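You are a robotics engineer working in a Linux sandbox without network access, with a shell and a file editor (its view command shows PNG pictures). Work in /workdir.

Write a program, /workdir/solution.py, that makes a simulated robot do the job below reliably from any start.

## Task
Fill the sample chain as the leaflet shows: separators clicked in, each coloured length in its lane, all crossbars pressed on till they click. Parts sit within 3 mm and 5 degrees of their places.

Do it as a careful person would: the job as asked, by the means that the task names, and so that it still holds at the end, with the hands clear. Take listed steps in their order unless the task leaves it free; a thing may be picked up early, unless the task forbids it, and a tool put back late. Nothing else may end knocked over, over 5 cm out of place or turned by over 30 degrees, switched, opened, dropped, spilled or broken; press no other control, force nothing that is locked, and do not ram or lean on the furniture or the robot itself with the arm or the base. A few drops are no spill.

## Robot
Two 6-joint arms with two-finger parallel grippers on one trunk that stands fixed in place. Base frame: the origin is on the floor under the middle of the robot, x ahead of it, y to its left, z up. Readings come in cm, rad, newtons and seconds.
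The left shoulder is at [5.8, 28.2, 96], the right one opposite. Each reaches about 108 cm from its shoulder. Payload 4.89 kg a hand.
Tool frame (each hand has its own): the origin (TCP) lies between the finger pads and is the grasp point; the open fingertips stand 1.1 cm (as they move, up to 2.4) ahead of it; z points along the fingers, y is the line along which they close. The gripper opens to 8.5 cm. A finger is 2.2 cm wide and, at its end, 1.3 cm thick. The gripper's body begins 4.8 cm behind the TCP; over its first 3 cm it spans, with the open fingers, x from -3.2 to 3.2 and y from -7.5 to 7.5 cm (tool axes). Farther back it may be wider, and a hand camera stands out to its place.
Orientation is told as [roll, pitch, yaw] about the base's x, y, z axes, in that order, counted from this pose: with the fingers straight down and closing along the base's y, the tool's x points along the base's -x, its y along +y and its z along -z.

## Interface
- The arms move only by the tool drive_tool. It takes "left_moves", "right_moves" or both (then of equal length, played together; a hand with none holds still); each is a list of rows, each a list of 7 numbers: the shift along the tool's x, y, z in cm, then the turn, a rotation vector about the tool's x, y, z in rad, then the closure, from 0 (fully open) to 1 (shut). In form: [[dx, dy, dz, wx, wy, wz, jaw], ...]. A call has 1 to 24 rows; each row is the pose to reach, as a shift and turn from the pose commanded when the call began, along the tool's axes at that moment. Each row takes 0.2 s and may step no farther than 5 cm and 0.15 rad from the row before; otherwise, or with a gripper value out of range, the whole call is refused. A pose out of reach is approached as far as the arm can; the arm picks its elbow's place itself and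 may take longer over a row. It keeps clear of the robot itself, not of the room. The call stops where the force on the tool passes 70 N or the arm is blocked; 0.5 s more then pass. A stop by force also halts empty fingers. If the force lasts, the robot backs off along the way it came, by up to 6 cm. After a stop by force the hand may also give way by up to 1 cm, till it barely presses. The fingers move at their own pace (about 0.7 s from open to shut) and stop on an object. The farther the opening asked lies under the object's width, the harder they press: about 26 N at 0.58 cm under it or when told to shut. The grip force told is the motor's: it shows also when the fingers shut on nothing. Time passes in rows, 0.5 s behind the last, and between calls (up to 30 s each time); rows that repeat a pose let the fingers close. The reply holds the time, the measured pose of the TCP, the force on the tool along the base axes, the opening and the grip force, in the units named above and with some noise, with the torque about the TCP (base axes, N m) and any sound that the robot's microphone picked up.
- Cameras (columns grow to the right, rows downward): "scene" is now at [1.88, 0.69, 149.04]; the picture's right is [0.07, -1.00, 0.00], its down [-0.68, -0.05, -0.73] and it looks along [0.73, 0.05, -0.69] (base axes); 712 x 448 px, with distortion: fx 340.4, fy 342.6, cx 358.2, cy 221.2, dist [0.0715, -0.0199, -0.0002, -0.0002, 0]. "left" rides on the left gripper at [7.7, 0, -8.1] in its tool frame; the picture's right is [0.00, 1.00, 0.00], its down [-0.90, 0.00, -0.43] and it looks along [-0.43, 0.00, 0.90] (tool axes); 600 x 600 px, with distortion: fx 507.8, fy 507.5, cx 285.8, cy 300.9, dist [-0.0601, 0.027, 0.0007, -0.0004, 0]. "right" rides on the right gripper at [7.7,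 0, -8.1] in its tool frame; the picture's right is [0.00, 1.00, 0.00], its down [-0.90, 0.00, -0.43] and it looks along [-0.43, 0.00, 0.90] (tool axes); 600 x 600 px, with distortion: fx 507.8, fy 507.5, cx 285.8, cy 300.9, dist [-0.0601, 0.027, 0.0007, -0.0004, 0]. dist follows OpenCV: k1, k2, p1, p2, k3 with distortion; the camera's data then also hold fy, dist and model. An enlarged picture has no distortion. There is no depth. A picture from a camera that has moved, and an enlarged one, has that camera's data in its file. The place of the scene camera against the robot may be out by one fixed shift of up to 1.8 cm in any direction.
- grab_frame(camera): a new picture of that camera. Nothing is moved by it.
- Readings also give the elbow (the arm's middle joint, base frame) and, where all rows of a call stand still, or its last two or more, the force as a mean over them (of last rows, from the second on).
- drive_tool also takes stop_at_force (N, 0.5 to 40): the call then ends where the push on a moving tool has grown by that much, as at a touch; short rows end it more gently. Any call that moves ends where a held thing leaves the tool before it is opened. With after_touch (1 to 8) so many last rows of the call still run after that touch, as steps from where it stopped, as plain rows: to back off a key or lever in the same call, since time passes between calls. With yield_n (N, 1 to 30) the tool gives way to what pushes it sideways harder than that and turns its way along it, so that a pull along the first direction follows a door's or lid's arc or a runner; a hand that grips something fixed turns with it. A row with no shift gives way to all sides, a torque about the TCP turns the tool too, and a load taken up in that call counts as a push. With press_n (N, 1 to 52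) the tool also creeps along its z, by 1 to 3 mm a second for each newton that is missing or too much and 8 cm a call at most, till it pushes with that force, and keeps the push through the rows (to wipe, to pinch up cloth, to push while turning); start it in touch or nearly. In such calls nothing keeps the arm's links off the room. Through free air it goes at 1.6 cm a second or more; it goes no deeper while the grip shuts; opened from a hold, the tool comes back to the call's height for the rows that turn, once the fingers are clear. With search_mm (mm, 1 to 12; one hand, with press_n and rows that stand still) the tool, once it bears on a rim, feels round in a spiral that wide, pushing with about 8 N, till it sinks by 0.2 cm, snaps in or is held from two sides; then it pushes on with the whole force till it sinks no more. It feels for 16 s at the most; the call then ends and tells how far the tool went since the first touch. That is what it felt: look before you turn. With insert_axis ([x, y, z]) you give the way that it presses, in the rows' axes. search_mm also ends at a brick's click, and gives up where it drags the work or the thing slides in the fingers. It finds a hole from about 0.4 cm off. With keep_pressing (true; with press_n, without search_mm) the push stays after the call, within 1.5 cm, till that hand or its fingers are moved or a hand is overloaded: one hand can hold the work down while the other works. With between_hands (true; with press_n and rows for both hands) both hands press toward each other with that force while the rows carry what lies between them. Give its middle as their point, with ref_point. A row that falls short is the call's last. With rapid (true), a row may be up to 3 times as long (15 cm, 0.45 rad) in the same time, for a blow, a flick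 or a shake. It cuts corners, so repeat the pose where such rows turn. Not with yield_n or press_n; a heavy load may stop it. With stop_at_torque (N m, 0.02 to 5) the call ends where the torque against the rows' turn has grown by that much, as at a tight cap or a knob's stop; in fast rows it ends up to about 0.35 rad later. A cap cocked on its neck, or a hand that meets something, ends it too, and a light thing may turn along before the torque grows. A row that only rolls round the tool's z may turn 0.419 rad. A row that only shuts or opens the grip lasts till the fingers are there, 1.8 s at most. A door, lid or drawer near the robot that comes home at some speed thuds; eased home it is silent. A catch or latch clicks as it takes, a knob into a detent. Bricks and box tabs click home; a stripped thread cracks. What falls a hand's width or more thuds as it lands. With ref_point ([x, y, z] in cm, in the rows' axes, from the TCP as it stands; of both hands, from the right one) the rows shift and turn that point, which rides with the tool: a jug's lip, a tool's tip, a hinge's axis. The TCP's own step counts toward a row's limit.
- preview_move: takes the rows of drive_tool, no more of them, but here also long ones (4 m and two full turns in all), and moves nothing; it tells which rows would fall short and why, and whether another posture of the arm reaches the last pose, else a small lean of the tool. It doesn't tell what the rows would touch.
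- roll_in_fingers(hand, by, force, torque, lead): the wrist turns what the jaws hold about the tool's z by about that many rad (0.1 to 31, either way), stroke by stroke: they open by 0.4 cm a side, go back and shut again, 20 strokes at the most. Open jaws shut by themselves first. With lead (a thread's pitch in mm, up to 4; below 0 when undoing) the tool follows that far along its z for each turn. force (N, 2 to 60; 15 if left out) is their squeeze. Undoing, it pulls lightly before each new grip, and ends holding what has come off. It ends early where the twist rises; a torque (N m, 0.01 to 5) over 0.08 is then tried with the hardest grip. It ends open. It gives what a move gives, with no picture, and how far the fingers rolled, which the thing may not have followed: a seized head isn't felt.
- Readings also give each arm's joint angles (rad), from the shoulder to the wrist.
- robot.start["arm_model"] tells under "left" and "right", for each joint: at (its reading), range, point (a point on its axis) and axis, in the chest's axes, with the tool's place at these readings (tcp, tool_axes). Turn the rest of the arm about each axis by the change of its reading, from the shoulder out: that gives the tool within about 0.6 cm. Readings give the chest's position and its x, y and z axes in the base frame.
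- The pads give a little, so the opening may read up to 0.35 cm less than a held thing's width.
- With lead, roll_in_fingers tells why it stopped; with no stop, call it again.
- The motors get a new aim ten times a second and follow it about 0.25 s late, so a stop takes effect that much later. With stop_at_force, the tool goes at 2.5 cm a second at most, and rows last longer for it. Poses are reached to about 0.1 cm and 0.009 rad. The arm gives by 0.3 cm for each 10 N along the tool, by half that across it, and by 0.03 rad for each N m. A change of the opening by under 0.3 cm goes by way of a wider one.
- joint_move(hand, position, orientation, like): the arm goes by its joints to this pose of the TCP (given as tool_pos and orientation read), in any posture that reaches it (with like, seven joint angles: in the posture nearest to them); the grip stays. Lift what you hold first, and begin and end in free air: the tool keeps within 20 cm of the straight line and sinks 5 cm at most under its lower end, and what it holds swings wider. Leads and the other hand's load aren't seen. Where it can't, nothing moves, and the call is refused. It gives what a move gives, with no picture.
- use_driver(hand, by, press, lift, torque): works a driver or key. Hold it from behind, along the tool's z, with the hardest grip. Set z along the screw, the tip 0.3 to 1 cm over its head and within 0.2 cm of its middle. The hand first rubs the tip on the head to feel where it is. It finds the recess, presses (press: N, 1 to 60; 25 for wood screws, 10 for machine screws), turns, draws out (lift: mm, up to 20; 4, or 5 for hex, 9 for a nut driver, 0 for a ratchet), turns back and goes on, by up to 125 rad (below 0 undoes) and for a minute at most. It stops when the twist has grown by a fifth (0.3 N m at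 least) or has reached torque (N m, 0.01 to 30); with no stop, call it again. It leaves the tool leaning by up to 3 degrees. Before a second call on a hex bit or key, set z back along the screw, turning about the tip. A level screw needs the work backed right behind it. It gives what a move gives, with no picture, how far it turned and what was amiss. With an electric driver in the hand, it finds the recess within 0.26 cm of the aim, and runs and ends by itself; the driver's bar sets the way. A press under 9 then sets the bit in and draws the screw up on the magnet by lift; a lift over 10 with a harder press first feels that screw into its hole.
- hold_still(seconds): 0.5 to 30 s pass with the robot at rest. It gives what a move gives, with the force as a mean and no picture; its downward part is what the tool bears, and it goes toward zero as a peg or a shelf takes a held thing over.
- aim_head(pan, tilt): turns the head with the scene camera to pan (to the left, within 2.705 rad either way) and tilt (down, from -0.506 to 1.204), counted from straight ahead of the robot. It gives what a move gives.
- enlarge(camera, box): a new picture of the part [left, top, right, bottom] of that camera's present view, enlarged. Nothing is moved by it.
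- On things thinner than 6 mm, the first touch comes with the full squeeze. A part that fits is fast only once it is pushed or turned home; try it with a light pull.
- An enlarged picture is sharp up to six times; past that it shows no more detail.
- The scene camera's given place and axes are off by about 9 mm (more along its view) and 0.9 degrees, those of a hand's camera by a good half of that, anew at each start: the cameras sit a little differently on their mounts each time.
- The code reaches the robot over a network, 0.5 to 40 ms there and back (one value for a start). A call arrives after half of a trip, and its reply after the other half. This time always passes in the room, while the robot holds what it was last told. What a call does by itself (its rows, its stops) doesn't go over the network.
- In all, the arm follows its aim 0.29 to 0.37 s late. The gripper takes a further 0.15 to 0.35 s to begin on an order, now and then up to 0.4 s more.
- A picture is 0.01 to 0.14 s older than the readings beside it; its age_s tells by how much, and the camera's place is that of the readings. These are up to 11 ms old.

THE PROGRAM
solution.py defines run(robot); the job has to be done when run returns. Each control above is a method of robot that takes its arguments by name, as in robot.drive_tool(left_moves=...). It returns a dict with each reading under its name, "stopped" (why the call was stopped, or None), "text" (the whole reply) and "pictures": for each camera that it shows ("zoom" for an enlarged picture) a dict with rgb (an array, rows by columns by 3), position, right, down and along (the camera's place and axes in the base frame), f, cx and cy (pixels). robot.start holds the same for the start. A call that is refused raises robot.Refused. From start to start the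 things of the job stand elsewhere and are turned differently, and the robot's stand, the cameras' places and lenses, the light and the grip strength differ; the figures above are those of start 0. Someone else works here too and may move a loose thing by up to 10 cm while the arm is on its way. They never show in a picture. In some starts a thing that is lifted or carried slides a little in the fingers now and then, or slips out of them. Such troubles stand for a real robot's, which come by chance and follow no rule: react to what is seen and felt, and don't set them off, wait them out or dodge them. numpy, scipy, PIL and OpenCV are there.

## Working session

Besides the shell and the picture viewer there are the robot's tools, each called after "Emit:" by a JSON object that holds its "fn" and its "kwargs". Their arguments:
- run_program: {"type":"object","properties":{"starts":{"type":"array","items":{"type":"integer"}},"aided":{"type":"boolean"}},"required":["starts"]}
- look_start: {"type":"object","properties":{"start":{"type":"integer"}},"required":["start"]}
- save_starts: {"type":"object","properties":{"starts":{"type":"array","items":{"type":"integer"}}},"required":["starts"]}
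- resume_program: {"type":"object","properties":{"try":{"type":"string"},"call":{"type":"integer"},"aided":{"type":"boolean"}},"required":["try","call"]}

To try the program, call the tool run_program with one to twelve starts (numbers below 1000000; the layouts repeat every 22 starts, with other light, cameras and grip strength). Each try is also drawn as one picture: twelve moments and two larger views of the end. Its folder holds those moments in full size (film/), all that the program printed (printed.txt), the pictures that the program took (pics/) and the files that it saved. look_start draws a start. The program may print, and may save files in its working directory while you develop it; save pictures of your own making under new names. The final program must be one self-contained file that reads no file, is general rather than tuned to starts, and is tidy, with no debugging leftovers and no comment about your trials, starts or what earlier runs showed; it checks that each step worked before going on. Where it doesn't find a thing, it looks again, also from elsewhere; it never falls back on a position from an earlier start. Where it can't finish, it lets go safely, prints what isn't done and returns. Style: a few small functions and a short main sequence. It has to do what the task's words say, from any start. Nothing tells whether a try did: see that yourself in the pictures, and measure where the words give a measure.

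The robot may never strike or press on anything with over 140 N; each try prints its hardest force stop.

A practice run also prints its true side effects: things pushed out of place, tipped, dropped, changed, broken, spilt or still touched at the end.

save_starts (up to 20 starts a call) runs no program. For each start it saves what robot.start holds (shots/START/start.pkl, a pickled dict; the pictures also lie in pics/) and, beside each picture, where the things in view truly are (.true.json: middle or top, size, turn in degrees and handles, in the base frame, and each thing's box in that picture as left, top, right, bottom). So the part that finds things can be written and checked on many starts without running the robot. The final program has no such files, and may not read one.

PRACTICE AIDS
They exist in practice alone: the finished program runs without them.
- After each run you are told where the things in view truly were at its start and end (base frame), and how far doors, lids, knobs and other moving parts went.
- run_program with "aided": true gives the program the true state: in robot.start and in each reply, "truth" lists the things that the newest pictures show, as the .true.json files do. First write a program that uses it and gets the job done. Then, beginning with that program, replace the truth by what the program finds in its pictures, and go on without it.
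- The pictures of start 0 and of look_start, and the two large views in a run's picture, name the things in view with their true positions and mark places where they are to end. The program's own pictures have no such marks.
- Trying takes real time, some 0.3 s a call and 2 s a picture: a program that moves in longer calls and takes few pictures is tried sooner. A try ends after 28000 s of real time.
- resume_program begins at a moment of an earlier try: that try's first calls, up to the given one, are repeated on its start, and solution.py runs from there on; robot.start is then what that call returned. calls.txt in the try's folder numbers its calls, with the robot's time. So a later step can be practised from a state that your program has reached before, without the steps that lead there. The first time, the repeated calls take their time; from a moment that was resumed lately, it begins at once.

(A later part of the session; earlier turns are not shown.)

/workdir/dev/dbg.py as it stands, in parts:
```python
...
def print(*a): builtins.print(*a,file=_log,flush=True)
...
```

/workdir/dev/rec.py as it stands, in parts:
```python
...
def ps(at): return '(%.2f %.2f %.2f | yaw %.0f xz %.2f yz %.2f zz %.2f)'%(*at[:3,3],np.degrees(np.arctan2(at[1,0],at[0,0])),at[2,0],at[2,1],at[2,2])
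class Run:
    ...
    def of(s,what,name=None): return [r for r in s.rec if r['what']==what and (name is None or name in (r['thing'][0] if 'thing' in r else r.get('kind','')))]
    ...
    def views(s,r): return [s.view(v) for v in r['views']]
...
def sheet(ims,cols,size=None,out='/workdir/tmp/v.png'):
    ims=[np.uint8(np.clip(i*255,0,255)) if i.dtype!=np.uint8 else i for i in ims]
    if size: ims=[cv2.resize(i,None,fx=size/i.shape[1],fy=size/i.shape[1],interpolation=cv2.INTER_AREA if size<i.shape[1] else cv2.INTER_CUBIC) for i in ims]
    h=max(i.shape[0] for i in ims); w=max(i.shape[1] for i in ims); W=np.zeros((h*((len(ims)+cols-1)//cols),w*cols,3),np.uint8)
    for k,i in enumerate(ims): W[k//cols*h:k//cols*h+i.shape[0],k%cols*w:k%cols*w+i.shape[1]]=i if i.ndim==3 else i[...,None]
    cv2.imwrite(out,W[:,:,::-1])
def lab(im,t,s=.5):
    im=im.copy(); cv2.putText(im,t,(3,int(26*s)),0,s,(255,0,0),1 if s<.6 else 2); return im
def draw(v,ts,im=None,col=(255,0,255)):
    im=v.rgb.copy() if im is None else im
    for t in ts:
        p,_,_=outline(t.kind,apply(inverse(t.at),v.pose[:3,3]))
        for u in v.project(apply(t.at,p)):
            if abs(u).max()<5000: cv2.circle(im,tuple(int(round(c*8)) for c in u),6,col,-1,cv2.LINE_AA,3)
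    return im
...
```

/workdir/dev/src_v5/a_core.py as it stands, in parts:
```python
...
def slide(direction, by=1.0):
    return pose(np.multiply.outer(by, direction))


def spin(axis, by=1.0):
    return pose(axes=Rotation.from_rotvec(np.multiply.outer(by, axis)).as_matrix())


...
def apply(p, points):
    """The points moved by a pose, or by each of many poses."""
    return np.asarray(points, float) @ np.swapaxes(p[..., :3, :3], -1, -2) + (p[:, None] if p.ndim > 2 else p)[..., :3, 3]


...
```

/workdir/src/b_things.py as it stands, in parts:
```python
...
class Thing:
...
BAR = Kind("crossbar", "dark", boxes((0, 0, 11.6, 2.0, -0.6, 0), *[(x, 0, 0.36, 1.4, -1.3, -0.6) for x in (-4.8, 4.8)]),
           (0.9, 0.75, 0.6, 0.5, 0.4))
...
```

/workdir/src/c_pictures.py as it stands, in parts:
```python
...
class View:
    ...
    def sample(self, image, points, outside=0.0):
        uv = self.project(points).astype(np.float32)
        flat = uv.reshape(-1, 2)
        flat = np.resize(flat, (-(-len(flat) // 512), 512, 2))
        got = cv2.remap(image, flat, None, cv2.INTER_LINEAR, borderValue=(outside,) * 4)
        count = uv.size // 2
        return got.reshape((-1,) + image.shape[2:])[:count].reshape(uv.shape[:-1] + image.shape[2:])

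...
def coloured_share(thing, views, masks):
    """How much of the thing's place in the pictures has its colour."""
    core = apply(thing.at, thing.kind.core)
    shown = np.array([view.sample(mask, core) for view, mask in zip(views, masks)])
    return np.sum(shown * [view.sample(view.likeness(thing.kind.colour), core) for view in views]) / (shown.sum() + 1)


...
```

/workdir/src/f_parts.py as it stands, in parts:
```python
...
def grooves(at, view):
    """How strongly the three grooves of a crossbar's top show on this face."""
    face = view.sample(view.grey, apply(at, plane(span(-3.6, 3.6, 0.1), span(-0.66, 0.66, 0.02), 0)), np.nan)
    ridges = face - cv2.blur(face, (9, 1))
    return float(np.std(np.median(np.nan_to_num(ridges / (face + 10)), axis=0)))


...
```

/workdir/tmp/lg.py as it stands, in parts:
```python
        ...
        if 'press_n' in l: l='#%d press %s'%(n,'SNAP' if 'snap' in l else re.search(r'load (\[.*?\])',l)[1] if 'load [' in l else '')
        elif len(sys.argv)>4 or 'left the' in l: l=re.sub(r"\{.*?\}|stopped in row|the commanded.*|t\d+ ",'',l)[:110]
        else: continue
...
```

View /workdir/runs/022_start51/film.png

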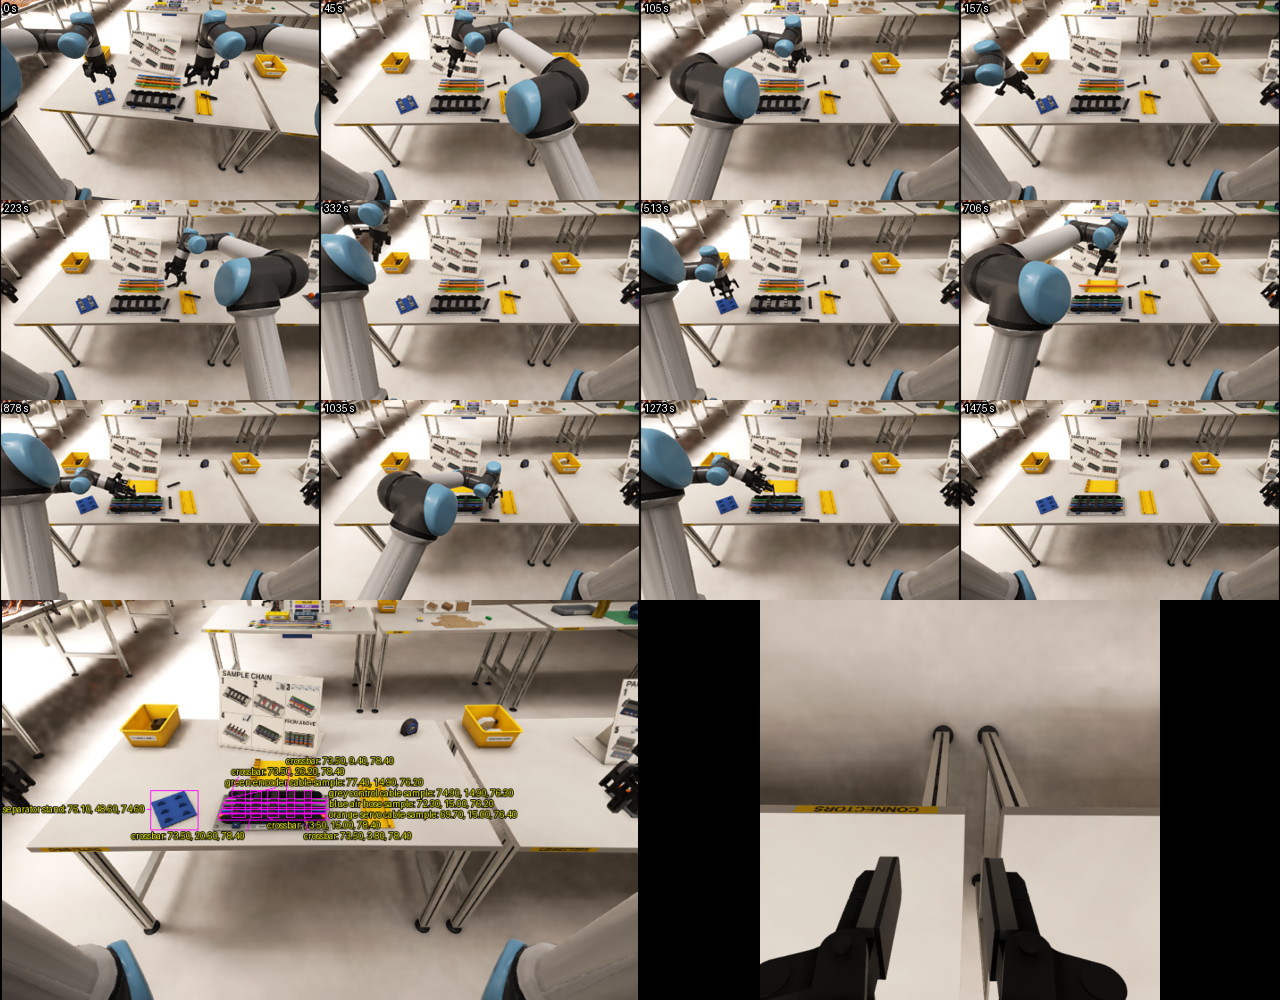

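```bash
cd /workdir && awk '/^#404 /,/^END/' runs/022_start51/log.txt | cut -c1-250 | sed 's/stopped in row//; s/the commanded.*//' | head -90; ls runs/022_start51/pics | tr '\n' ' ' | cut -c1-3000; cat dev/rec.py
```

```text
#404 t835 real 912 cpu 130 rss 230 ADVANCE crossbar [0.  5.6 5. ] seated 11
 #404 PICK right crossbar cost 3.85 open 3.4 toolz [-0.02 -0.37 -0.93] held [2.16 0.   4.27] -> (-2.00 0.00 14.00 | yaw 0 xz 1.00 yz 0.00 zz 0.00) bite 0.90 from (8.40 -38.11 1.69 | yaw 87 xz 0.22 yz -0.00 zz -0.97) tooly [-1.    0.05  0.  ]
  #406 pick fit crossbar sup 1.00 step [ 0.04 -0.01  0.01 -0.    0.    0.  ]
   #412 grip w 2.00 f 40 tool [  8.72 -34.54   5.04] held [2.06 0.14 4.42]
 #413 hand_over
   #424 grip w 2.04 f 40 tool [-2.08  1.79 14.53] held [ 0.31 -0.08  1.84]
  #431 gauge fit crossbar sup 0.26 step [ 0.05  0.03 -0.04  0.    0.04  0.  ]
   #437 t900 l {'press_n': 20, 'search_mm': 4} at [-0.41  5.62  6.7 ] load [0.17 5.65 4.93] F [ 0.  -0.2  1.7] w 2.02 None  4 (left hand): it sank and bears again, or is held from two sides; 
   #438 t903 l {'press_n': 28.0} at [-0.38  5.61  6.66] load [0.22 5.65 4.9 ] F [-6.8  2.7 27.9] w 2.02 None 
   #441 t908 l {} at [-0.22  5.69  9.19] load [0.36 5.73 7.42] F [-0.1 -0.1 -0.4] w 2.02 pop 
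  #443 gauge fit crossbar sup 0.38 step [ 0.04  0.04  0.06  0.    0.04 -0.  ]
   #449 t933 l {'press_n': 20, 'search_mm': 4} at [0.19 5.66 6.59] load [0.72 5.66 4.81] F [-1.8 -1.9  7. ] w 2.02 None 
   #450 t936 l {'press_n': 28.0} at [0.24 5.65 6.58] load [0.78 5.65 4.8 ] F [-3.4 -1.8 27. ] w 2.02 None 
  #455 gauge fit crossbar sup 0.38 step [ 0.02  0.06 -0.04  0.   -0.01 -0.  ]
   #461 t965 l {'press_n': 20, 'search_mm': 4} at [-0.61  5.65  6.51] load [-0.04  5.64  4.74] F [ 3.  -2.7  7.5] w 2.02 None 
   #462 t968 l {'press_n': 28.0} at [-0.62  5.65  6.49] load [-0.04  5.64  4.72] F [-1.8 -1.  27.4] w 2.02 None 
 #465 put_anywhere
 #465 put_down
#470 t985 real 1023 cpu 133 rss 230 ADVANCE crossbar [0.  5.6 5. ] seated 11
 #478 measure l crossbar sup 0.82 (19.21 16.00 -0.01 | yaw 180 xz 0.00 yz 0.00 zz -1.00) moved 0.98 4.2s
#478 t1006 real 1044 cpu 139 rss 230 ADVANCE crossbar [0.  5.6 5. ] seated 11
 #485 measure l crossbar sup 0.87 (2.81 -22.10 1.27 | yaw -0 xz -0.00 yz -0.00 zz 1.00) moved 0.58 3.3s
#485 t1024 real 1061 cpu 144 rss 230 ADVANCE crossbar [0.  5.6 5. ] seated 11
 #485 PICK left crossbar cost 0.33 open 3.4 toolz [ 0.2  -0.   -0.98] held [-0.93  0.    1.9 ] -> (0.00 5.60 5.00 | yaw 0 xz 0.00 yz 0.00 zz 1.00) bite 0.90 from (2.81 -22.10 1.27 | yaw -0 xz -0.00 yz -0.00 zz 1.00) tooly [ 0.  1. -0.]
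  #487 pick fit crossbar sup 0.98 step [ 0.01  0.02 -0.   -0.   -0.    0.  ]
   #493 grip w 2.00 f 39 tool [  1.52 -22.22   2.85] held [-0.97  0.14  1.8 ]
  #496 gauge fit crossbar sup 0.47 step [ 0.13 -0.06 -0.   -0.   -0.    0.  ]
   #502 t1054 l {'press_n': 20, 'search_mm': 4} at [-1.31  5.64  6.54] load [0.13 5.64 4.98] F [-0.5  0.8  1.4] w 2.0 snap  4 (left hand): it sank and bears again, or is held from two sides; 
#504 t1057 real 1087 cpu 146 rss 230 ADVANCE crossbar [0. 0. 5.] seated 12
 #504 PICK left crossbar cost 5.10 open 3.4 toolz [ 0.26 -0.5  -0.82] held [-2.16  0.    4.27] -> (-2.00 0.00 14.00 | yaw 0 xz 1.00 yz -0.00 zz -0.00) bite 0.90 from (22.24 -25.74 0.69 | yaw 119 xz -0.00 yz -0.02 zz -1.00) tooly [ 0.87  0.49 -0.02]
  #506 pick fit crossbar sup 0.98 step [-0.12  0.11 -0.   -0.   -0.   -0.  ]
   #512 grip w 2.00 f 40 tool [ 20.44 -22.1    3.18] held [-2.03 -0.03  4.42]
 #513 hand_over
   #526 grip w 1.98 f 40 tool [-2.06 -1.73 14.45] held [-0.34 -0.07  1.75]
  #532 gauge fit crossbar sup 1.00 step [ 0.24 -0.06 -0.01 -0.   -0.01  0.  ]
   #538 t1133 r {'press_n': 20, 'search_mm': 4} at [-0.07  0.01  6.64] load [ 0.15 -0.03  4.9 ] F [2.5 1.  6.4] w 1.98 None 
   #539 t1136 r {'press_n': 28.0} at [-0.07  0.02  6.62] load [ 0.16 -0.01  4.88] F [-1.3 -3.  27.6] w 1.98 None 
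  #544 gauge fit crossbar sup 1.00 step [-0.01 -0.04 -0.02 -0.   -0.01  0.  ]
   #550 t1166 r {'press_n': 20, 'search_mm': 4} at [0.15 0.02 6.6 ] load [ 0.4  -0.02  4.85] F [-4.  -5.3  7.4] w 1.98 None 
   #551 t1169 r {'press_n': 28.0} at [0.2  0.   6.58] load [ 0.46 -0.04  4.83] F [-5.1 -8.5 26.5] w 1.98 None 
  #556 gauge fit crossbar sup 1.00 step [ 0.   -0.08 -0.01 -0.   -0.    0.  ]
   #562 t1197 r {'press_n': 20, 'search_mm': 4} at [-1.07  0.14  6.04] load [-0.83  0.13  4.28] F [-1.8  0.1  9.3] w 1.98 None 
   #563 t1200 r {'press_n': 28.0} at [-1.06  0.16  5.63] load [-0.78  0.16  3.88] F [-4.9 -3.5 28. ] w 1.98 None 
 #566 put_anywhere
 #566 put_down
   #570 t1218 r {'stop_at_force': 1.5} at [  1.34 -23.95   3.12] load [  1.09 -23.94   1.36] F [-0.3 -0.5  0.2] w 1.98 None  9 (right hand): the force on the tool changed by as much as was asked; 
#572 t1221 real 1244 cpu 149 rss 230 ADVANCE crossbar [0. 0. 5.] seated 12
 #581 measure l crossbar sup 0.85 (1.35 -23.87 -0.01 | yaw 0 xz -0.00 yz -0.00 zz -1.00) moved 1.40 4.1s
#581 t1244 real 1267 cpu 155 rss 230 ADVANCE crossbar [0. 0. 5.] seated 12
 #581 PICK left crossbar cost 5.26 open 3.4 toolz [ 0.56  0.   -0.83] held [-1.83  0.    4.53] -> (-2.00 0.00 14.00 | yaw 0 xz 1.00 yz -0.00 zz -0.00) bite 0.50 from (1.35 -23.87 -0.01 | yaw 0 xz -0.00 yz -0.00 zz -1.00) tooly [-0.01  1.    0.  ]
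  #583 pick fit crossbar sup 0.96 step [ 0.11  0.04 -0.   -0.    0.    0.  ]
   #589 t1261 l {'stop_at_force': 1.5} at [ -2.54 -23.99   2.52] load None F [0.5 1.3 0.2] w 3.39 None  3 (left hand): the force on the tool changed by as much as was asked; 
   #590 grip w 1.99 f 40 tool [ -2.54 -24.     2.59] held [-1.82  0.08  4.41]
 #591 hand_over
   #604 grip w 1.97 f 40 tool [-2.   -1.84 14.56] held [-0.29 -0.02  1.9 ]
  #610 gauge fit crossbar sup 0.95 step [ 0.19 -0.03 -0.   -0.   -0.    0.  ]
   #616 t1311 r {'press_n': 20, 'search_mm': 4} at [-0.42 -0.07  6.77] load [-0.05 -0.08  4.93] F [ 0.3 -0.3  1.6] w 1.97 snap  4 (right hand): it sank and bears again, or is held from two sides; 
#618 t1314 real 1330 cpu 157 rss 230 ADVANCE crossbar [ 0.  11.2  5. ] seated 13
 #618 PICK left crossbar cost 5.34 open 3.4 toolz [ 0.05  0.56 -0.83] held [1.83 0.   4.53] -> (-2.00 0.00 14.00 | yaw 0 xz 1.00 yz -0.00 zz -0.00) bite 0.50 from (-12.05 -21.33 -0.01 | yaw 85 xz 0.00 yz -0.00 zz -1.00) tooly [ 1.   -0.08 -0.  ]
  #623 pick fit crossbar sup 0.93 step [ 0.01  0.02 -0.    0.    0.   -0.  ]
   #629 t1337 l {'stop_at_force': 1.5} at [-12.47 -25.46   2.49] load None F [ 0.7  0.1 -0.3] w 3.37 None  3 (left hand): the force on the tool changed by as much as was asked; 
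   #630 grip w 1.98 f 40 tool [-12.43 -25.44   2.6 ] held [1.94 0.06 4.49]
 #631 hand_over
   #643 grip w 2.02 f 40 tool [-2.05 -1.78 14.53] held [-0.3  -0.05  1.83]
  #649 gauge fit crossbar sup 0.95 step [-0.14 -0.04  0.1  -0.    0.05  0.  ]
   #655 t1384 r {'press_n': 20, 'search_mm': 4} at [-0.57 11.15  6.52] load [ 0.03 11.16  4.82] F [ 0.5 -0.5  2.1] w 2.02 snap  4 (right hand): it sank and bears again, or is held from two sides; 
#657 t1387 real 1398 cpu 159 rss 230 ADVANCE crossbar [  0.  -11.2   5. ] seated 14
 #657 PICK left crossbar cost 5.76 open 3.4 toolz [ 0.43 -0.   -0.9 ] held [-2.25  0.    4.13] -> (-2.00 0.00 14.00 | yaw 0 xz 1.00 yz -0.00 zz -0.00) bite 0.50 from (19.21 16.00 -0.01 | yaw 180 xz 0.00 yz 0.00 zz -1.00) tooly [0.01 1.   0.  ]
  #661 pick fit crossbar sup 0.89 step [-0.09 -0.01 -0.    0.   -0.   -0.  ]
   #667 t1409 l {'stop_at_force': 1.5} at [15.48 16.05  2.54] load None F [ 0.2 -0.7  1.1] w 3.39 None  5 (left hand): the force on the tool changed by as much as was asked; 
   #668 grip w 1.98 f 40 tool [15.47 16.14  2.67] held [-2.27 -0.14  4.09]
 #669 hand_over
   #682 grip w 1.98 f 40 tool [-2.01 -1.7  14.52] held [-0.27 -0.02  1.75]
  #688 gauge fit crossbar sup 0.96 step [ 0.07 -0.04 -0.03 -0.   -0.01  0.  ]
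   #694 t1458 r {'press_n': 20, 'search_mm': 4} at [ -0.53 -11.27   6.77] load [ -0.06 -11.28   5.04] F [0.8 0.3 1.1] w 1.98 snap  4 (right hand): it sank and bears again, or is held from two sides; 
 #696 let_go
The chain is filled.
END #703 real 1473 cpu 162 rss 230
000_left.json 000_left.png 000_right.json 000_right.png 000_scene.json 000_scene.png 005_zoom.json 005_zoom.png 006_zoom.json 006_zoom.png 009_zoom.json 009_zoom.png 011_zoom.json 011_zoom.png 014_zoom.json 014_zoom.png 016_zoom.json 016_zoom.png 019_zoom.json 019_zoom.png 021_zoom.json 021_zoom.png 027_zoom.json 027_zoom.png 029_zoom.json 029_zoom.png 032_zoom.json 032_zoom.png 034_zoom.json 034_zoom.png 037_zoom.json 037_zoom.png 041_zoom.json 041_zoom.png 042_zoom.json 042_zoom.png 043_zoom.json 043_zoom.png 044_zoom.json 044_zoom.png 048_zoom.json 048_zoom.png 051_zoom.json 051_zoom.png 055_zoom.json 055_zoom.png 058_zoom.json 058_zoom.png 060_zoom.json 060_zoom.png 063_zoom.json 063_zoom.png 066_zoom.json 066_zoom.png 068_zoom.json 068_zoom.png 071_zoom.json 071_zoom.png 074_zoom.json 074_zoom.png 076_zoom.json 076_zoom.png 080_zoom.json 080_zoom.png 083_zoom.json 083_zoom.png 085_zoom.json 085_zoom.png 089_zoom.json 089_zoom.png 093_zoom.json 093_zoom.png 095_zoom.json 095_zoom.png 099_zoom.json 099_zoom.png 104_zoom.json 104_zoom.png 106_zoom.json 106_zoom.png 110_zoom.json 110_zoom.png 115_zoom.json 115_zoom.png 117_zoom.json 117_zoom.png 120_zoom.json 120_zoom.png 123_zoom.json 123_zoom.png 125_zoom.json 125_zoom.png 128_zoom.json 128_zoom.png 131_zoom.json 131_zoom.png 133_zoom.json 133_zoom.png 136_zoom.json 136_zoom.png 139_zoom.json 139_zoom.png 141_zoom.json 141_zoom.png 144_zoom.json 144_zoom.png 147_zoom.json 147_zoom.png 149_zoom.json 149_zoom.png 152_zoom.json 152_zoom.png 155_zoom.json 155_zoom.png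 157_zoom.json 157_zoom.png 160_zoom.json 160_zoom.png 163_zoom.json 163_zoom.png 165_zoom.json 165_zoom.png 169_zoom.json 169_zoom.png 171_zoom.json 171_zoom.png 174_zoom.json 174_zoom.png 177_zoom.json 177_zoom.png 192_zoom.json 192_zoom.png 211_zoom.json 211_zoom.png 229_zoom.json 229_zoom.png 247_zoom.json 247_zoom.png 265_zoom.json 265_zoom.png 283_zoom.json 283_zoom.png 301_zoom.json 301_zoom.png 318_zoom.json 318_zoom.png 320_zoom.json 320_zoom.png 324_zoom.json 324_zoom.png 337_zoom.json 337_zoom.png 339_zoom.json 339_zoom.png 342_zoom.json 342_zoom.png 346_zoom.json 346_zoom.png 362_zoom.json 362_zoom.png 364_zoom.json 364_zoom.png 368_zoom.json 368_zoom.png 371_zoom.json 371_zoom.png 388_zoom.json 388_zoom.png 390_zoom.json 390_zoom.png 393_zoom.json 393_zoom.png 401_zoom.json 401_zoom.png 403_zoom.json 403_zoom.png 407_zoom.json 407_zoom.png 409_zoom.json 409_zoom.png 425_zoom.json 425_zoom.png 427_zoom.json 427_zoom.png 431_zoom.json 431_zoom.png 435_zoom.json 435_zoom.png 444_zoom.json 444_zoom.png 455_zoom.json 455_zoom.png 481_zoom.json 481_zoom.png 493_zoom.json 493_zoom.png 506_zoom.json 506_zoom.png 524_zoom.json 524_zoom.png 527_zoom.json 527_zoom.png 530_zoom.json 530_zoom.png 532_zoom.json 532_zoom.png 534_zoom.json 534_zoom.png 537_zoom.json 537_zoom.png 539_zoom.json 539_zoom.png 549_zoom.json 549_zoom.png 559_zoom.json 559_zoom.png 586_zoom.json 586_zoom.png 598_zoom.json 598_zoom.png 611_zoom.json 611_zoom.png
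# offline access to the records of a dev run
import pickle,glob,json,time,sys,os
exec(compile(''.join(open(f).read() for f in sorted(glob.glob('/workdir/src/*.py')) if 'z_main' not in f),'src','exec'))
np.set_printoptions(precision=2, suppress=True, linewidth=190)
KINDS={k.name:k for k in globals().values() if isinstance(k,Kind)}|{k.name:k for k in LANES}
class E_(Eye):
    def __init__(s,n,c,m,t): s.name,s.chain,s.mount,s.tint=n,c,m,t
def ps(at): return '(%.2f %.2f %.2f | yaw %.0f xz %.2f yz %.2f zz %.2f)'%(*at[:3,3],np.degrees(np.arctan2(at[1,0],at[0,0])),at[2,0],at[2,1],at[2,2])
class Run:
    def __init__(s,name):
        s.name=name; s.dir=f'/workdir/runs/{name}'; s.rec=pickle.load(open(s.dir+'/rec.pkl','rb'))
        calls=[int(l.split()[0]) for l in open(s.dir+'/calls.txt') if 'enlarge' in l]
        files=sorted(glob.glob(s.dir+'/pics/*_zoom.png'),key=lambda f:int(os.path.basename(f).split('_')[0]))
        s.file=dict(zip(calls,files)); s.ok=len(calls)==len(files)
    def of(s,what,name=None): return [r for r in s.rec if r['what']==what and (name is None or name in (r['thing'][0] if 'thing' in r else r.get('kind','')))]
    def view(s,v):
        f=s.file[v['n']]; d=json.load(open(f[:-3]+'json')); d['rgb']=cv2.imread(f)[:,:,::-1].copy()
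        w=View(d,E_(v['name'],v['chain'],v['mount'],v['tint']),[Thing(hand(round(o,1)),at) for at,o in v['own']]); w.rgb=d['rgb']; w.n=v['n']; return w
    def views(s,r): return [s.view(v) for v in r['views']]
def things(l): return [Thing(KINDS[n],at) for n,at in l]
def runs(n): return [Run(os.path.basename(d)) for d in sorted(glob.glob('/workdir/runs/%03d_start*'%n),key=lambda d:int(d.split('start')[1])) if os.path.exists(d+'/rec.pkl')]
def tplace(t,eye): return apply(inverse(eye.chain),t['centre'])*[1,1,0]+Z*(t['centre'][2]-74)
def middle(thing): return apply(thing.at,np.array([thing.kind.shape[:,0].min(0),thing.kind.shape[:,1].max(0)]).mean(0))
def terr(thing,truth,eye):
    key={'rack':'cable rest','tray':'crossbar stand','stand':'separator stand'}.get(thing.kind.name,thing.kind.name.split()[0])
    c=[t for t in truth or [] if (t['name']==key or (thing.kind.round and key in t['name']))]
    if not c: return np.full(3,99.),None
    t=min(c,key=lambda t:np.linalg.norm(tplace(t,eye)-middle(thing))); return middle(thing)-tplace(t,eye),t
def sheet(ims,cols,size=None,out='/workdir/tmp/v.png'):
    ims=[np.uint8(np.clip(i*255,0,255)) if i.dtype!=np.uint8 else i for i in ims]
    if size: ims=[cv2.resize(i,None,fx=size/i.shape[1],fy=size/i.shape[1],interpolation=cv2.INTER_AREA if size<i.shape[1] else cv2.INTER_CUBIC) for i in ims]
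    h=max(i.shape[0] for i in ims); w=max(i.shape[1] for i in ims); W=np.zeros((h*((len(ims)+cols-1)//cols),w*cols,3),np.uint8)
    for k,i in enumerate(ims): W[k//cols*h:k//cols*h+i.shape[0],k%cols*w:k%cols*w+i.shape[1]]=i if i.ndim==3 else i[...,None]
    cv2.imwrite(out,W[:,:,::-1])
def lab(im,t,s=.5):
    im=im.copy(); cv2.putText(im,t,(3,int(26*s)),0,s,(255,0,0),1 if s<.6 else 2); return im
def draw(v,ts,im=None,col=(255,0,255)):
    im=v.rgb.copy() if im is None else im
    for t in ts:
        p,_,_=outline(t.kind,apply(inverse(t.at),v.pose[:3,3]))
        for u in v.project(apply(t.at,p)):
            if abs(u).max()<5000: cv2.circle(im,tuple(int(round(c*8)) for c in u),6,col,-1,cv2.LINE_AA,3)
    return im
def crop(v,p,cm,size=200,im=None):
    im=v.rgb if im is None else im; u=v.project(np.array([p]))[0]; h=cm*float(v.scale(p))/2; k=size/(2*h)
    return cv2.warpAffine(im,np.array([[k,0,-(u[0]-h)*k],[0,k,-(u[1]-h)*k]]),(size,size),flags=cv2.INTER_CUBIC)
```

```bash
cd /workdir && cat > tmp/v1.py <<'E'
exec(open('/workdir/dev/rec.py').read())
R=Run('022_start51'); ims=[]
for r in R.of('gauge'):
    v=R.views(r)[0]; 
    ims.append(lab(draw(v,[Thing(BAR,r['result'][1])]),'%d %.2f'%(r['n'],r['result'][0]),.8))
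sheet(ims,4,400)
E
python3 tmp/v1.py
```

```text
(no output)
```

View /workdir/tmp/v.png

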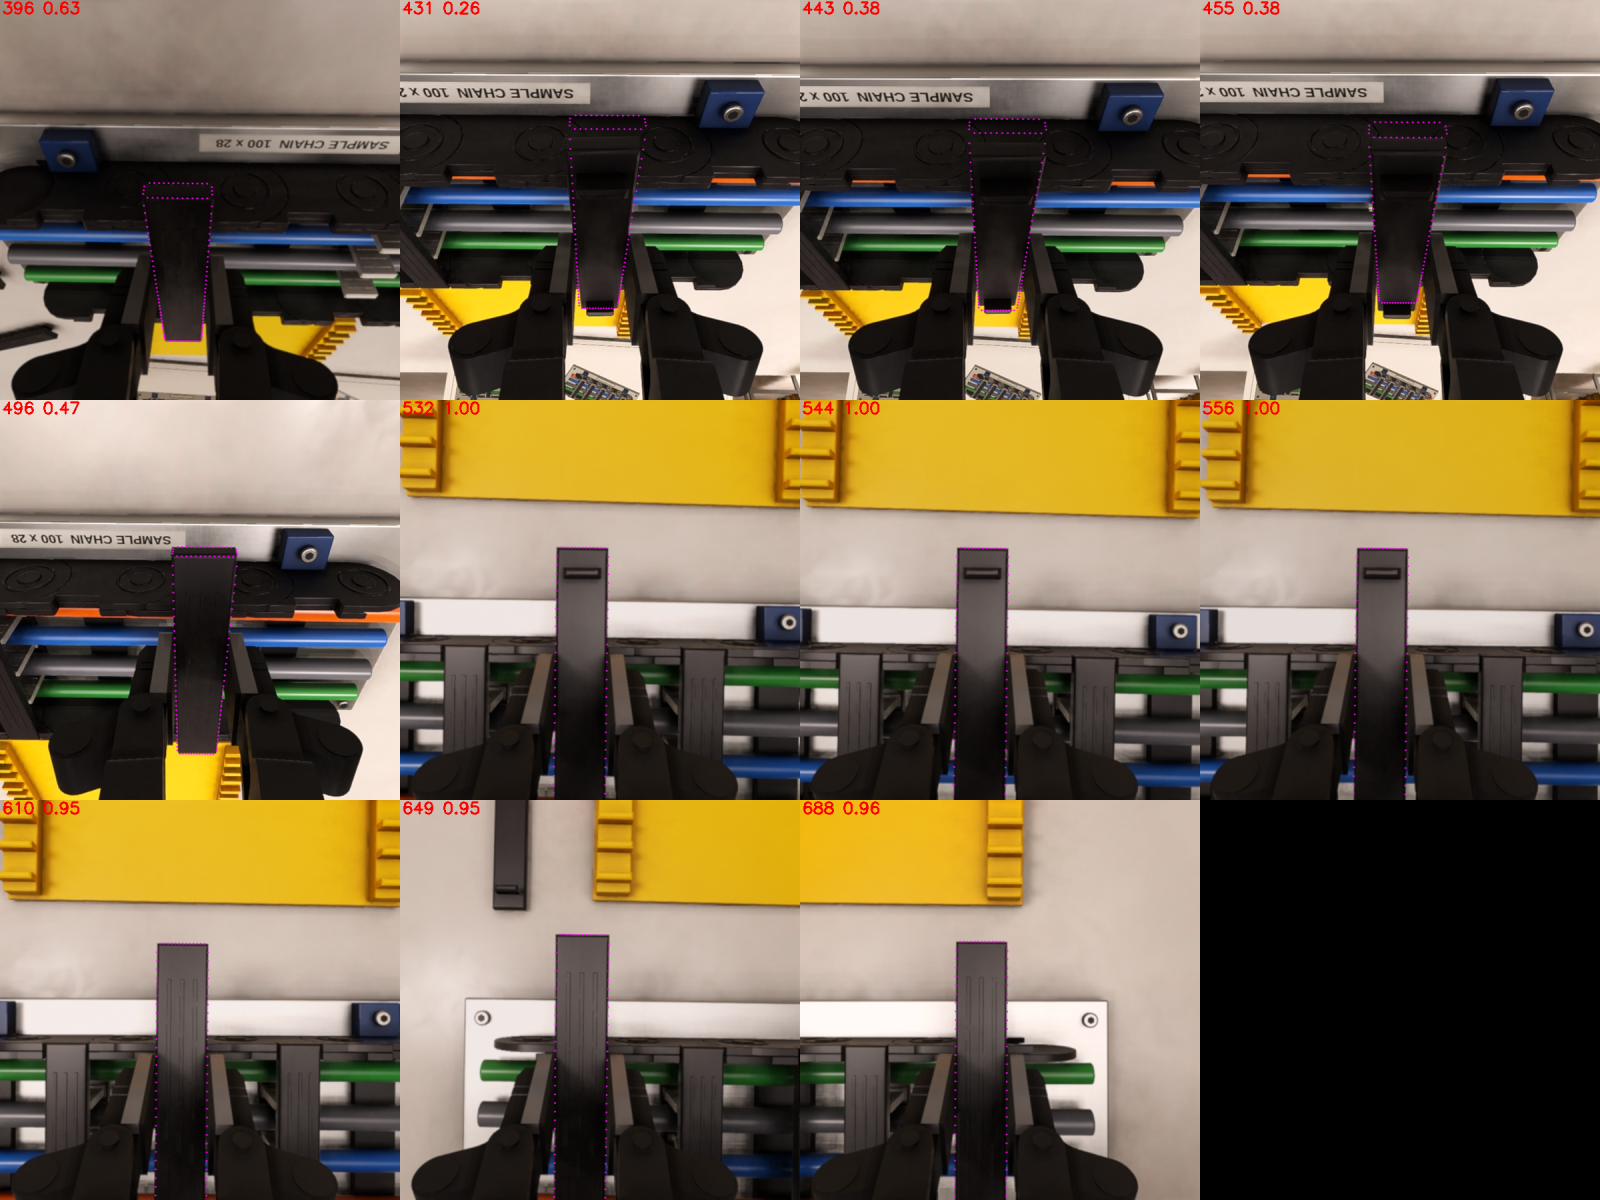

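```bash
cd /workdir && sed -n '1,75p' runs/022_start46/log.txt | cut -c1-200 | grep -v check_sockets; grep -n "Trying" runs/022_start46/log.txt | head -2;  awk '/Trying/{c++} c==1' runs/022_start46/log.txt | cut -c1-200 | head -40
```

```text
#17 calibrated left (73.45 5.08 74.03 | yaw 0 xz 0.00 yz 0.00 zz 1.00) [ 0.24 -0.12 -0.67  0.    0.01  0.  ] [1.   0.96 0.93] 4.3s
#31 calibrated right (73.45 4.95 73.85 | yaw -0 xz 0.00 yz 0.00 zz 1.00) [ 0.22  0.19  0.27  0.   -0.   -0.  ] [1.   0.97 0.93] 3.9s
#37 find blue length x1
  candidate 1.00 (22.90 6.30 2.00 | yaw 89 xz 0.00 yz 0.00 zz 1.00)
 #45 measure l blue length sup 1.00 (22.57 6.19 2.04 | yaw 89 xz -0.00 yz 0.00 zz 1.00) moved 0.35 3.1s
  candidate 0.16 (22.60 -12.30 2.00 | yaw 89 xz 0.00 yz 0.00 zz 1.00)
  candidate 0.16 (23.20 24.90 2.00 | yaw 89 xz 0.00 yz 0.00 zz 1.00)
  candidate 0.14 (-9.20 21.60 2.00 | yaw 5 xz 0.00 yz 0.00 zz 1.00)
#45 find grey length x1
  candidate 0.81 (19.30 6.60 2.00 | yaw 89 xz 0.00 yz 0.00 zz 1.00)
 #51 measure l grey length sup 0.82 (18.98 6.21 2.13 | yaw 89 xz -0.00 yz 0.00 zz 1.00) moved 0.52 3.6s
  candidate 0.70 (30.70 -2.10 2.00 | yaw 91 xz 0.00 yz 0.00 zz 1.00)
  candidate 0.59 (-9.50 1.20 2.00 | yaw 89 xz 0.00 yz 0.00 zz 1.00)
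  candidate 0.49 (2.50 1.50 2.00 | yaw 89 xz 0.00 yz 0.00 zz 1.00)
#51 find orange length x1
  candidate 0.96 (-0.50 -4.80 2.00 | yaw 93 xz 0.00 yz 0.00 zz 1.00)
 #58 measure l orange length sup 0.94 (-1.35 -5.05 2.38 | yaw 93 xz -0.00 yz 0.00 zz 1.00) moved 0.97 4.3s
  candidate 0.17 (0.40 -23.40 2.00 | yaw 93 xz 0.00 yz 0.00 zz 1.00)
  candidate 0.16 (-2.30 -5.10 2.00 | yaw 101 xz 0.00 yz 0.00 zz 1.00)
  candidate 0.15 (-1.10 13.80 2.00 | yaw 91 xz 0.00 yz 0.00 zz 1.00)
#58 find green length x1
  candidate 0.98 (12.10 6.30 2.00 | yaw 89 xz 0.00 yz 0.00 zz 1.00)
 #65 measure l green length sup 0.98 (11.78 6.33 2.03 | yaw 89 xz 0.00 yz 0.00 zz 1.00) moved 0.33 4.5s
  candidate 0.16 (12.40 24.90 2.00 | yaw 88 xz 0.00 yz 0.00 zz 1.00)
  candidate 0.15 (11.80 -12.30 2.00 | yaw 89 xz 0.00 yz 0.00 zz 1.00)
  candidate 0.00 (-2.90 -0.90 2.00 | yaw 98 xz 0.00 yz 0.00 zz 1.00)
#65 find stand x1
  candidate 0.57 (1.50 27.50 0.60 | yaw 4 xz 0.00 yz 0.00 zz 1.00)
 #72 measure l stand sup 0.75 (1.75 27.53 0.60 | yaw 4 xz -0.00 yz 0.00 zz 1.00) moved 0.25 0.7s
  candidate 0.00 (1.00 -10.00 0.60 | yaw 25 xz 0.00 yz 0.00 zz 1.00)
  candidate 0.00 (2.50 10.00 0.60 | yaw 110 xz 0.00 yz 0.00 zz 1.00)
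  candidate 0.00 (-0.50 -3.50 0.60 | yaw 0 xz 0.00 yz 0.00 zz 1.00)
#72 find rack x1
  candidate 0.41 (17.00 6.50 0.40 | yaw 89 xz 0.00 yz 0.00 zz 1.00)
 #79 measure l rack sup 0.57 (17.17 6.22 0.40 | yaw 89 xz 0.00 yz 0.00 zz 1.00) moved 0.33 1.0s
  candidate 0.41 (7.50 -31.00 0.40 | yaw 176 xz 0.00 yz 0.00 zz 1.00)
  candidate 0.18 (8.00 1.00 0.40 | yaw 2 xz 0.00 yz 0.00 zz 1.00)
  candidate 0.15 (8.50 11.00 0.40 | yaw 5 xz 0.00 yz 0.00 zz 1.00)
#79 find tray x1
  candidate 0.76 (7.00 -32.50 0.40 | yaw 176 xz 0.00 yz 0.00 zz 1.00)
 #88 measure r tray sup 0.76 (6.79 -32.22 0.40 | yaw 176 xz -0.00 yz 0.00 zz 1.00) moved 0.35 1.0s
  candidate 0.20 (0.50 -26.00 0.40 | yaw 79 xz 0.00 yz 0.00 zz 1.00)
  candidate 0.14 (11.00 -26.50 0.40 | yaw 87 xz 0.00 yz 0.00 zz 1.00)
  candidate 0.08 (-7.00 -31.00 0.40 | yaw 174 xz 0.00 yz 0.00 zz 1.00)
#88 find crossbar x5
  candidate 0.99 (13.90 -42.00 1.30 | yaw 46 xz 0.00 yz 0.00 zz 1.00)
 #95 measure r crossbar sup 0.79 (15.06 -42.53 -0.01 | yaw 45 xz -0.00 yz -0.00 zz -1.00) moved 1.83 3.7s
  candidate 0.95 (28.00 -28.50 1.30 | yaw 18 xz 0.00 yz 0.00 zz 1.00)
 #102 measure r crossbar sup 0.00 (28.71 -28.84 1.31 | yaw 20 xz -0.00 yz 0.01 zz 1.00) moved 0.79 3.5s
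  candidate 0.94 (-9.80 -20.10 1.30 | yaw 87 xz 0.00 yz 0.00 zz 1.00)
 #109 measure r crossbar sup 0.83 (-9.93 -20.29 1.17 | yaw 86 xz -0.00 yz -0.92 zz 0.38) moved 0.26 3.5s
  candidate 0.69 (3.40 -34.80 1.30 | yaw 83 xz 0.00 yz 0.00 zz 1.00)
 #117 measure r crossbar sup 0.70 (2.56 -34.25 2.40 | yaw 80 xz -0.00 yz -0.00 zz 1.00) moved 1.49 4.6s
  candidate 0.64 (15.70 -27.90 1.30 | yaw 87 xz 0.00 yz 0.00 zz 1.00)
 #124 measure r crossbar sup 0.77 (15.06 -27.62 2.15 | yaw 71 xz -0.18 yz -0.00 zz 0.98) moved 1.10 3.1s
  candidate 0.31 (-8.90 -12.60 1.30 | yaw 83 xz 0.00 yz 0.00 zz 1.00)
 #132 measure r crossbar sup 0.00 (-8.32 -12.64 1.31 | yaw 90 xz -0.01 yz 0.91 zz 0.42) moved 0.58 2.6s
  candidate 0.28 (16.00 -36.00 1.30 | yaw 96 xz 0.00 yz 0.00 zz 1.00)
 #139 measure r crossbar sup 0.08 (23.55 -30.65 0.15 | yaw 19 xz 0.00 yz 0.18 zz -0.98) moved 9.33 2.6s
  candidate 0.26 (13.60 -26.70 1.30 | yaw 55 xz 0.00 yz 0.00 zz 1.00)
 #146 measure r crossbar sup 0.04 (14.16 -27.60 2.07 | yaw 57 xz -0.05 yz 0.43 zz -0.90) moved 1.31 2.4s
#158 find crossbar x1
  candidate 0.53 (28.00 -29.10 1.30 | yaw 18 xz 0.00 yz 0.00 zz 1.00)
 #167 measure r crossbar sup 0.00 (28.71 -28.83 1.33 | yaw 20 xz -0.00 yz -0.01 zz 1.00) moved 0.76 4.1s
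  candidate 0.19 (-9.20 -20.40 1.30 | yaw 83 xz 0.00 yz 0.00 zz 1.00)
 #174 measure r crossbar sup 0.84 (-9.92 -20.30 1.17 | yaw 86 xz -0.00 yz -0.92 zz 0.40) moved 0.74 4.3s
  candidate 0.15 (29.50 -26.40 1.30 | yaw 50 xz 0.00 yz 0.00 zz 1.00)
  candidate 0.13 (31.00 -30.30 1.30 | yaw 170 xz 0.00 yz 0.00 zz 1.00)
#186 t427 real 548 cpu 87 rss 243 ADVANCE separator [ 2.6 -5.6  4.3] seated 0
184:Trying again: no crossbar could be found or reached.
236:Trying again: no crossbar could be found or reached.
Trying again: no crossbar could be found or reached.
 #542 let_go
#549 find blue length x1
  candidate 0.60 (-1.40 -0.00 2.00 | yaw 89 xz 0.00 yz 0.00 zz 1.00)
 #556 measure l blue length sup 1.00 (-1.30 -0.01 2.23 | yaw 90 xz 0.00 yz 0.00 zz 1.00) moved 0.26 2.5s
  candidate 0.26 (-1.40 -18.60 2.00 | yaw 89 xz 0.00 yz 0.00 zz 1.00)
  candidate 0.22 (-1.10 18.60 2.00 | yaw 89 xz 0.00 yz 0.00 zz 1.00)
  candidate 0.08 (-3.20 -24.60 2.00 | yaw 81 xz 0.00 yz 0.00 zz 1.00)
#556 find grey length x1
  candidate 0.49 (1.30 -0.30 2.00 | yaw 91 xz 0.00 yz 0.00 zz 1.00)
 #563 measure l grey length sup 0.74 (1.41 0.01 2.32 | yaw 90 xz 0.00 yz 0.00 zz 1.00) moved 0.46 4.9s
  candidate 0.20 (1.60 -18.90 2.00 | yaw 91 xz 0.00 yz 0.00 zz 1.00)
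  candidate 0.16 (3.40 -0.90 2.00 | yaw 83 xz 0.00 yz 0.00 zz 1.00)
  candidate 0.11 (3.70 -25.80 2.00 | yaw 101 xz 0.00 yz 0.00 zz 1.00)
#563 find orange length x1
  candidate 0.63 (-3.80 -0.30 2.00 | yaw 89 xz 0.00 yz 0.00 zz 1.00)
 #570 measure l orange length sup 0.90 (-3.87 0.11 2.44 | yaw 90 xz 0.00 yz 0.00 zz 1.00) moved 0.60 4.4s
  candidate 0.30 (-3.80 -18.90 2.00 | yaw 89 xz 0.00 yz 0.00 zz 1.00)
  candidate 0.17 (-5.90 -24.90 2.00 | yaw 81 xz 0.00 yz 0.00 zz 1.00)
  candidate 0.16 (-4.10 18.30 2.00 | yaw 91 xz 0.00 yz 0.00 zz 1.00)
#570 find green length x1
  candidate 0.52 (4.00 -0.00 2.00 | yaw 89 xz 0.00 yz 0.00 zz 1.00)
 #577 measure l green length sup 0.99 (3.82 0.10 2.24 | yaw 90 xz -0.00 yz 0.00 zz 1.00) moved 0.32 4.6s
  candidate 0.30 (3.70 -18.60 2.00 | yaw 89 xz 0.00 yz 0.00 zz 1.00)
  candidate 0.13 (5.50 -24.90 2.00 | yaw 98 xz 0.00 yz 0.00 zz 1.00)
  candidate 0.12 (1.90 -24.60 2.00 | yaw 81 xz 0.00 yz 0.00 zz 1.00)
#577 find crossbar x1
  candidate 0.05 (0.40 -4.50 1.30 | yaw 0 xz 0.00 yz 0.00 zz 1.00)
  candidate 0.02 (-6.20 1.50 1.30 | yaw 87 xz 0.00 yz 0.00 zz 1.00)
  candidate 0.02 (0.70 0.90 1.30 | yaw 0 xz 0.00 yz 0.00 zz 1.00)
  candidate 0.02 (-4.10 -9.00 1.30 | yaw 78 xz 0.00 yz 0.00 zz 1.00)
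#582 find crossbar x1
  candidate 0.95 (28.00 -28.50 1.30 | yaw 18 xz 0.00 yz 0.00 zz 1.00)
 #590 measure r crossbar sup 0.00 (28.74 -28.86 1.36 | yaw 20 xz -0.01 yz 0.04 zz 1.00) moved 0.82 4.6s
  candidate 0.23 (-8.60 12.00 1.30 | yaw 92 xz 0.00 yz 0.00 zz 1.00)
 #598 measure l crossbar sup 0.00 (-2.14 5.00 1.81 | yaw 39 xz 0.16 yz -0.01 zz -0.99) moved 9.54 3.2s
  candidate 0.19 (-8.90 -4.50 1.30 | yaw 92 xz 0.00 yz 0.00 zz 1.00)
 #606 measure l crossbar sup 0.00 (-2.45 -12.95 1.30 | yaw 41 xz 0.01 yz -0.91 zz 0.41) moved 10.63 3.4s
  candidate 0.15 (-8.60 -12.30 1.30 | yaw 96 xz 0.00 yz 0.00 zz 1.00)
#620 find crossbar x1
```

```bash
cd /workdir && cat > tmp/v1.py <<'E'
exec(open('/workdir/dev/rec.py').read())
R=Run('022_start46'); ims=[]
for r in R.of('measure'):
  if r['n'] in (102,):
    for v in R.views(r):
        t=Thing(BAR,r['result'][1]); print(coloured_share(t,[v],[np.ones_like(v.grey)]), np.median(v.sample(v.colours,apply(t.at,BAR.core)),axis=0))
        ims.append(lab(draw(v,[t]),'%d %.2f'%(r['n'],r['result'][0]),.8))
R=Run('022_start51')
for r in R.of('measure','crossbar'):
    at=r['result'][1]; up=max((at, at @ slide(Z, -0.6) @ spin(X, np.pi)),key=lambda p:p[2,2])
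    vs=R.views(r); print(r['n'],ps(at),['%.3f'%grooves(up,v) for v in vs])
    if abs(at[0,3]-22.24)<.2: ims+= [v.rgb for v in vs]
sheet(ims,3,500)
E
python3 tmp/v1.py
```

```text
0.99310344 [0.38 0.38 0.41]
0.99310344 [0.31 0.3  0.32]
0.99310344 [0.33 0.32 0.34]
102 (0.94 -19.49 1.17 | yaw 162 xz 0.11 yz -0.00 zz -0.99) ['0.013', '0.017', '0.017']
109 (28.77 -35.22 1.27 | yaw 178 xz 0.00 yz -0.00 zz 1.00) ['0.020', '0.022', '0.017']
116 (22.24 -25.74 0.69 | yaw 119 xz -0.00 yz -0.02 zz -1.00) ['0.016', '0.015', '0.009']
123 (-12.05 -21.33 -0.01 | yaw 85 xz 0.00 yz -0.00 zz -1.00) ['0.001', '0.001', '0.001']
130 (8.40 -38.11 1.69 | yaw 87 xz 0.22 yz -0.00 zz -0.97) ['0.014', '0.016', '0.011']
478 (19.21 16.00 -0.01 | yaw 180 xz 0.00 yz 0.00 zz -1.00) ['0.001', '0.001', '0.001']
485 (2.81 -22.10 1.27 | yaw -0 xz -0.00 yz -0.00 zz 1.00) ['0.038', '0.049', '0.029']
581 (1.35 -23.87 -0.01 | yaw 0 xz -0.00 yz -0.00 zz -1.00) ['0.001', '0.001', '0.001']
```

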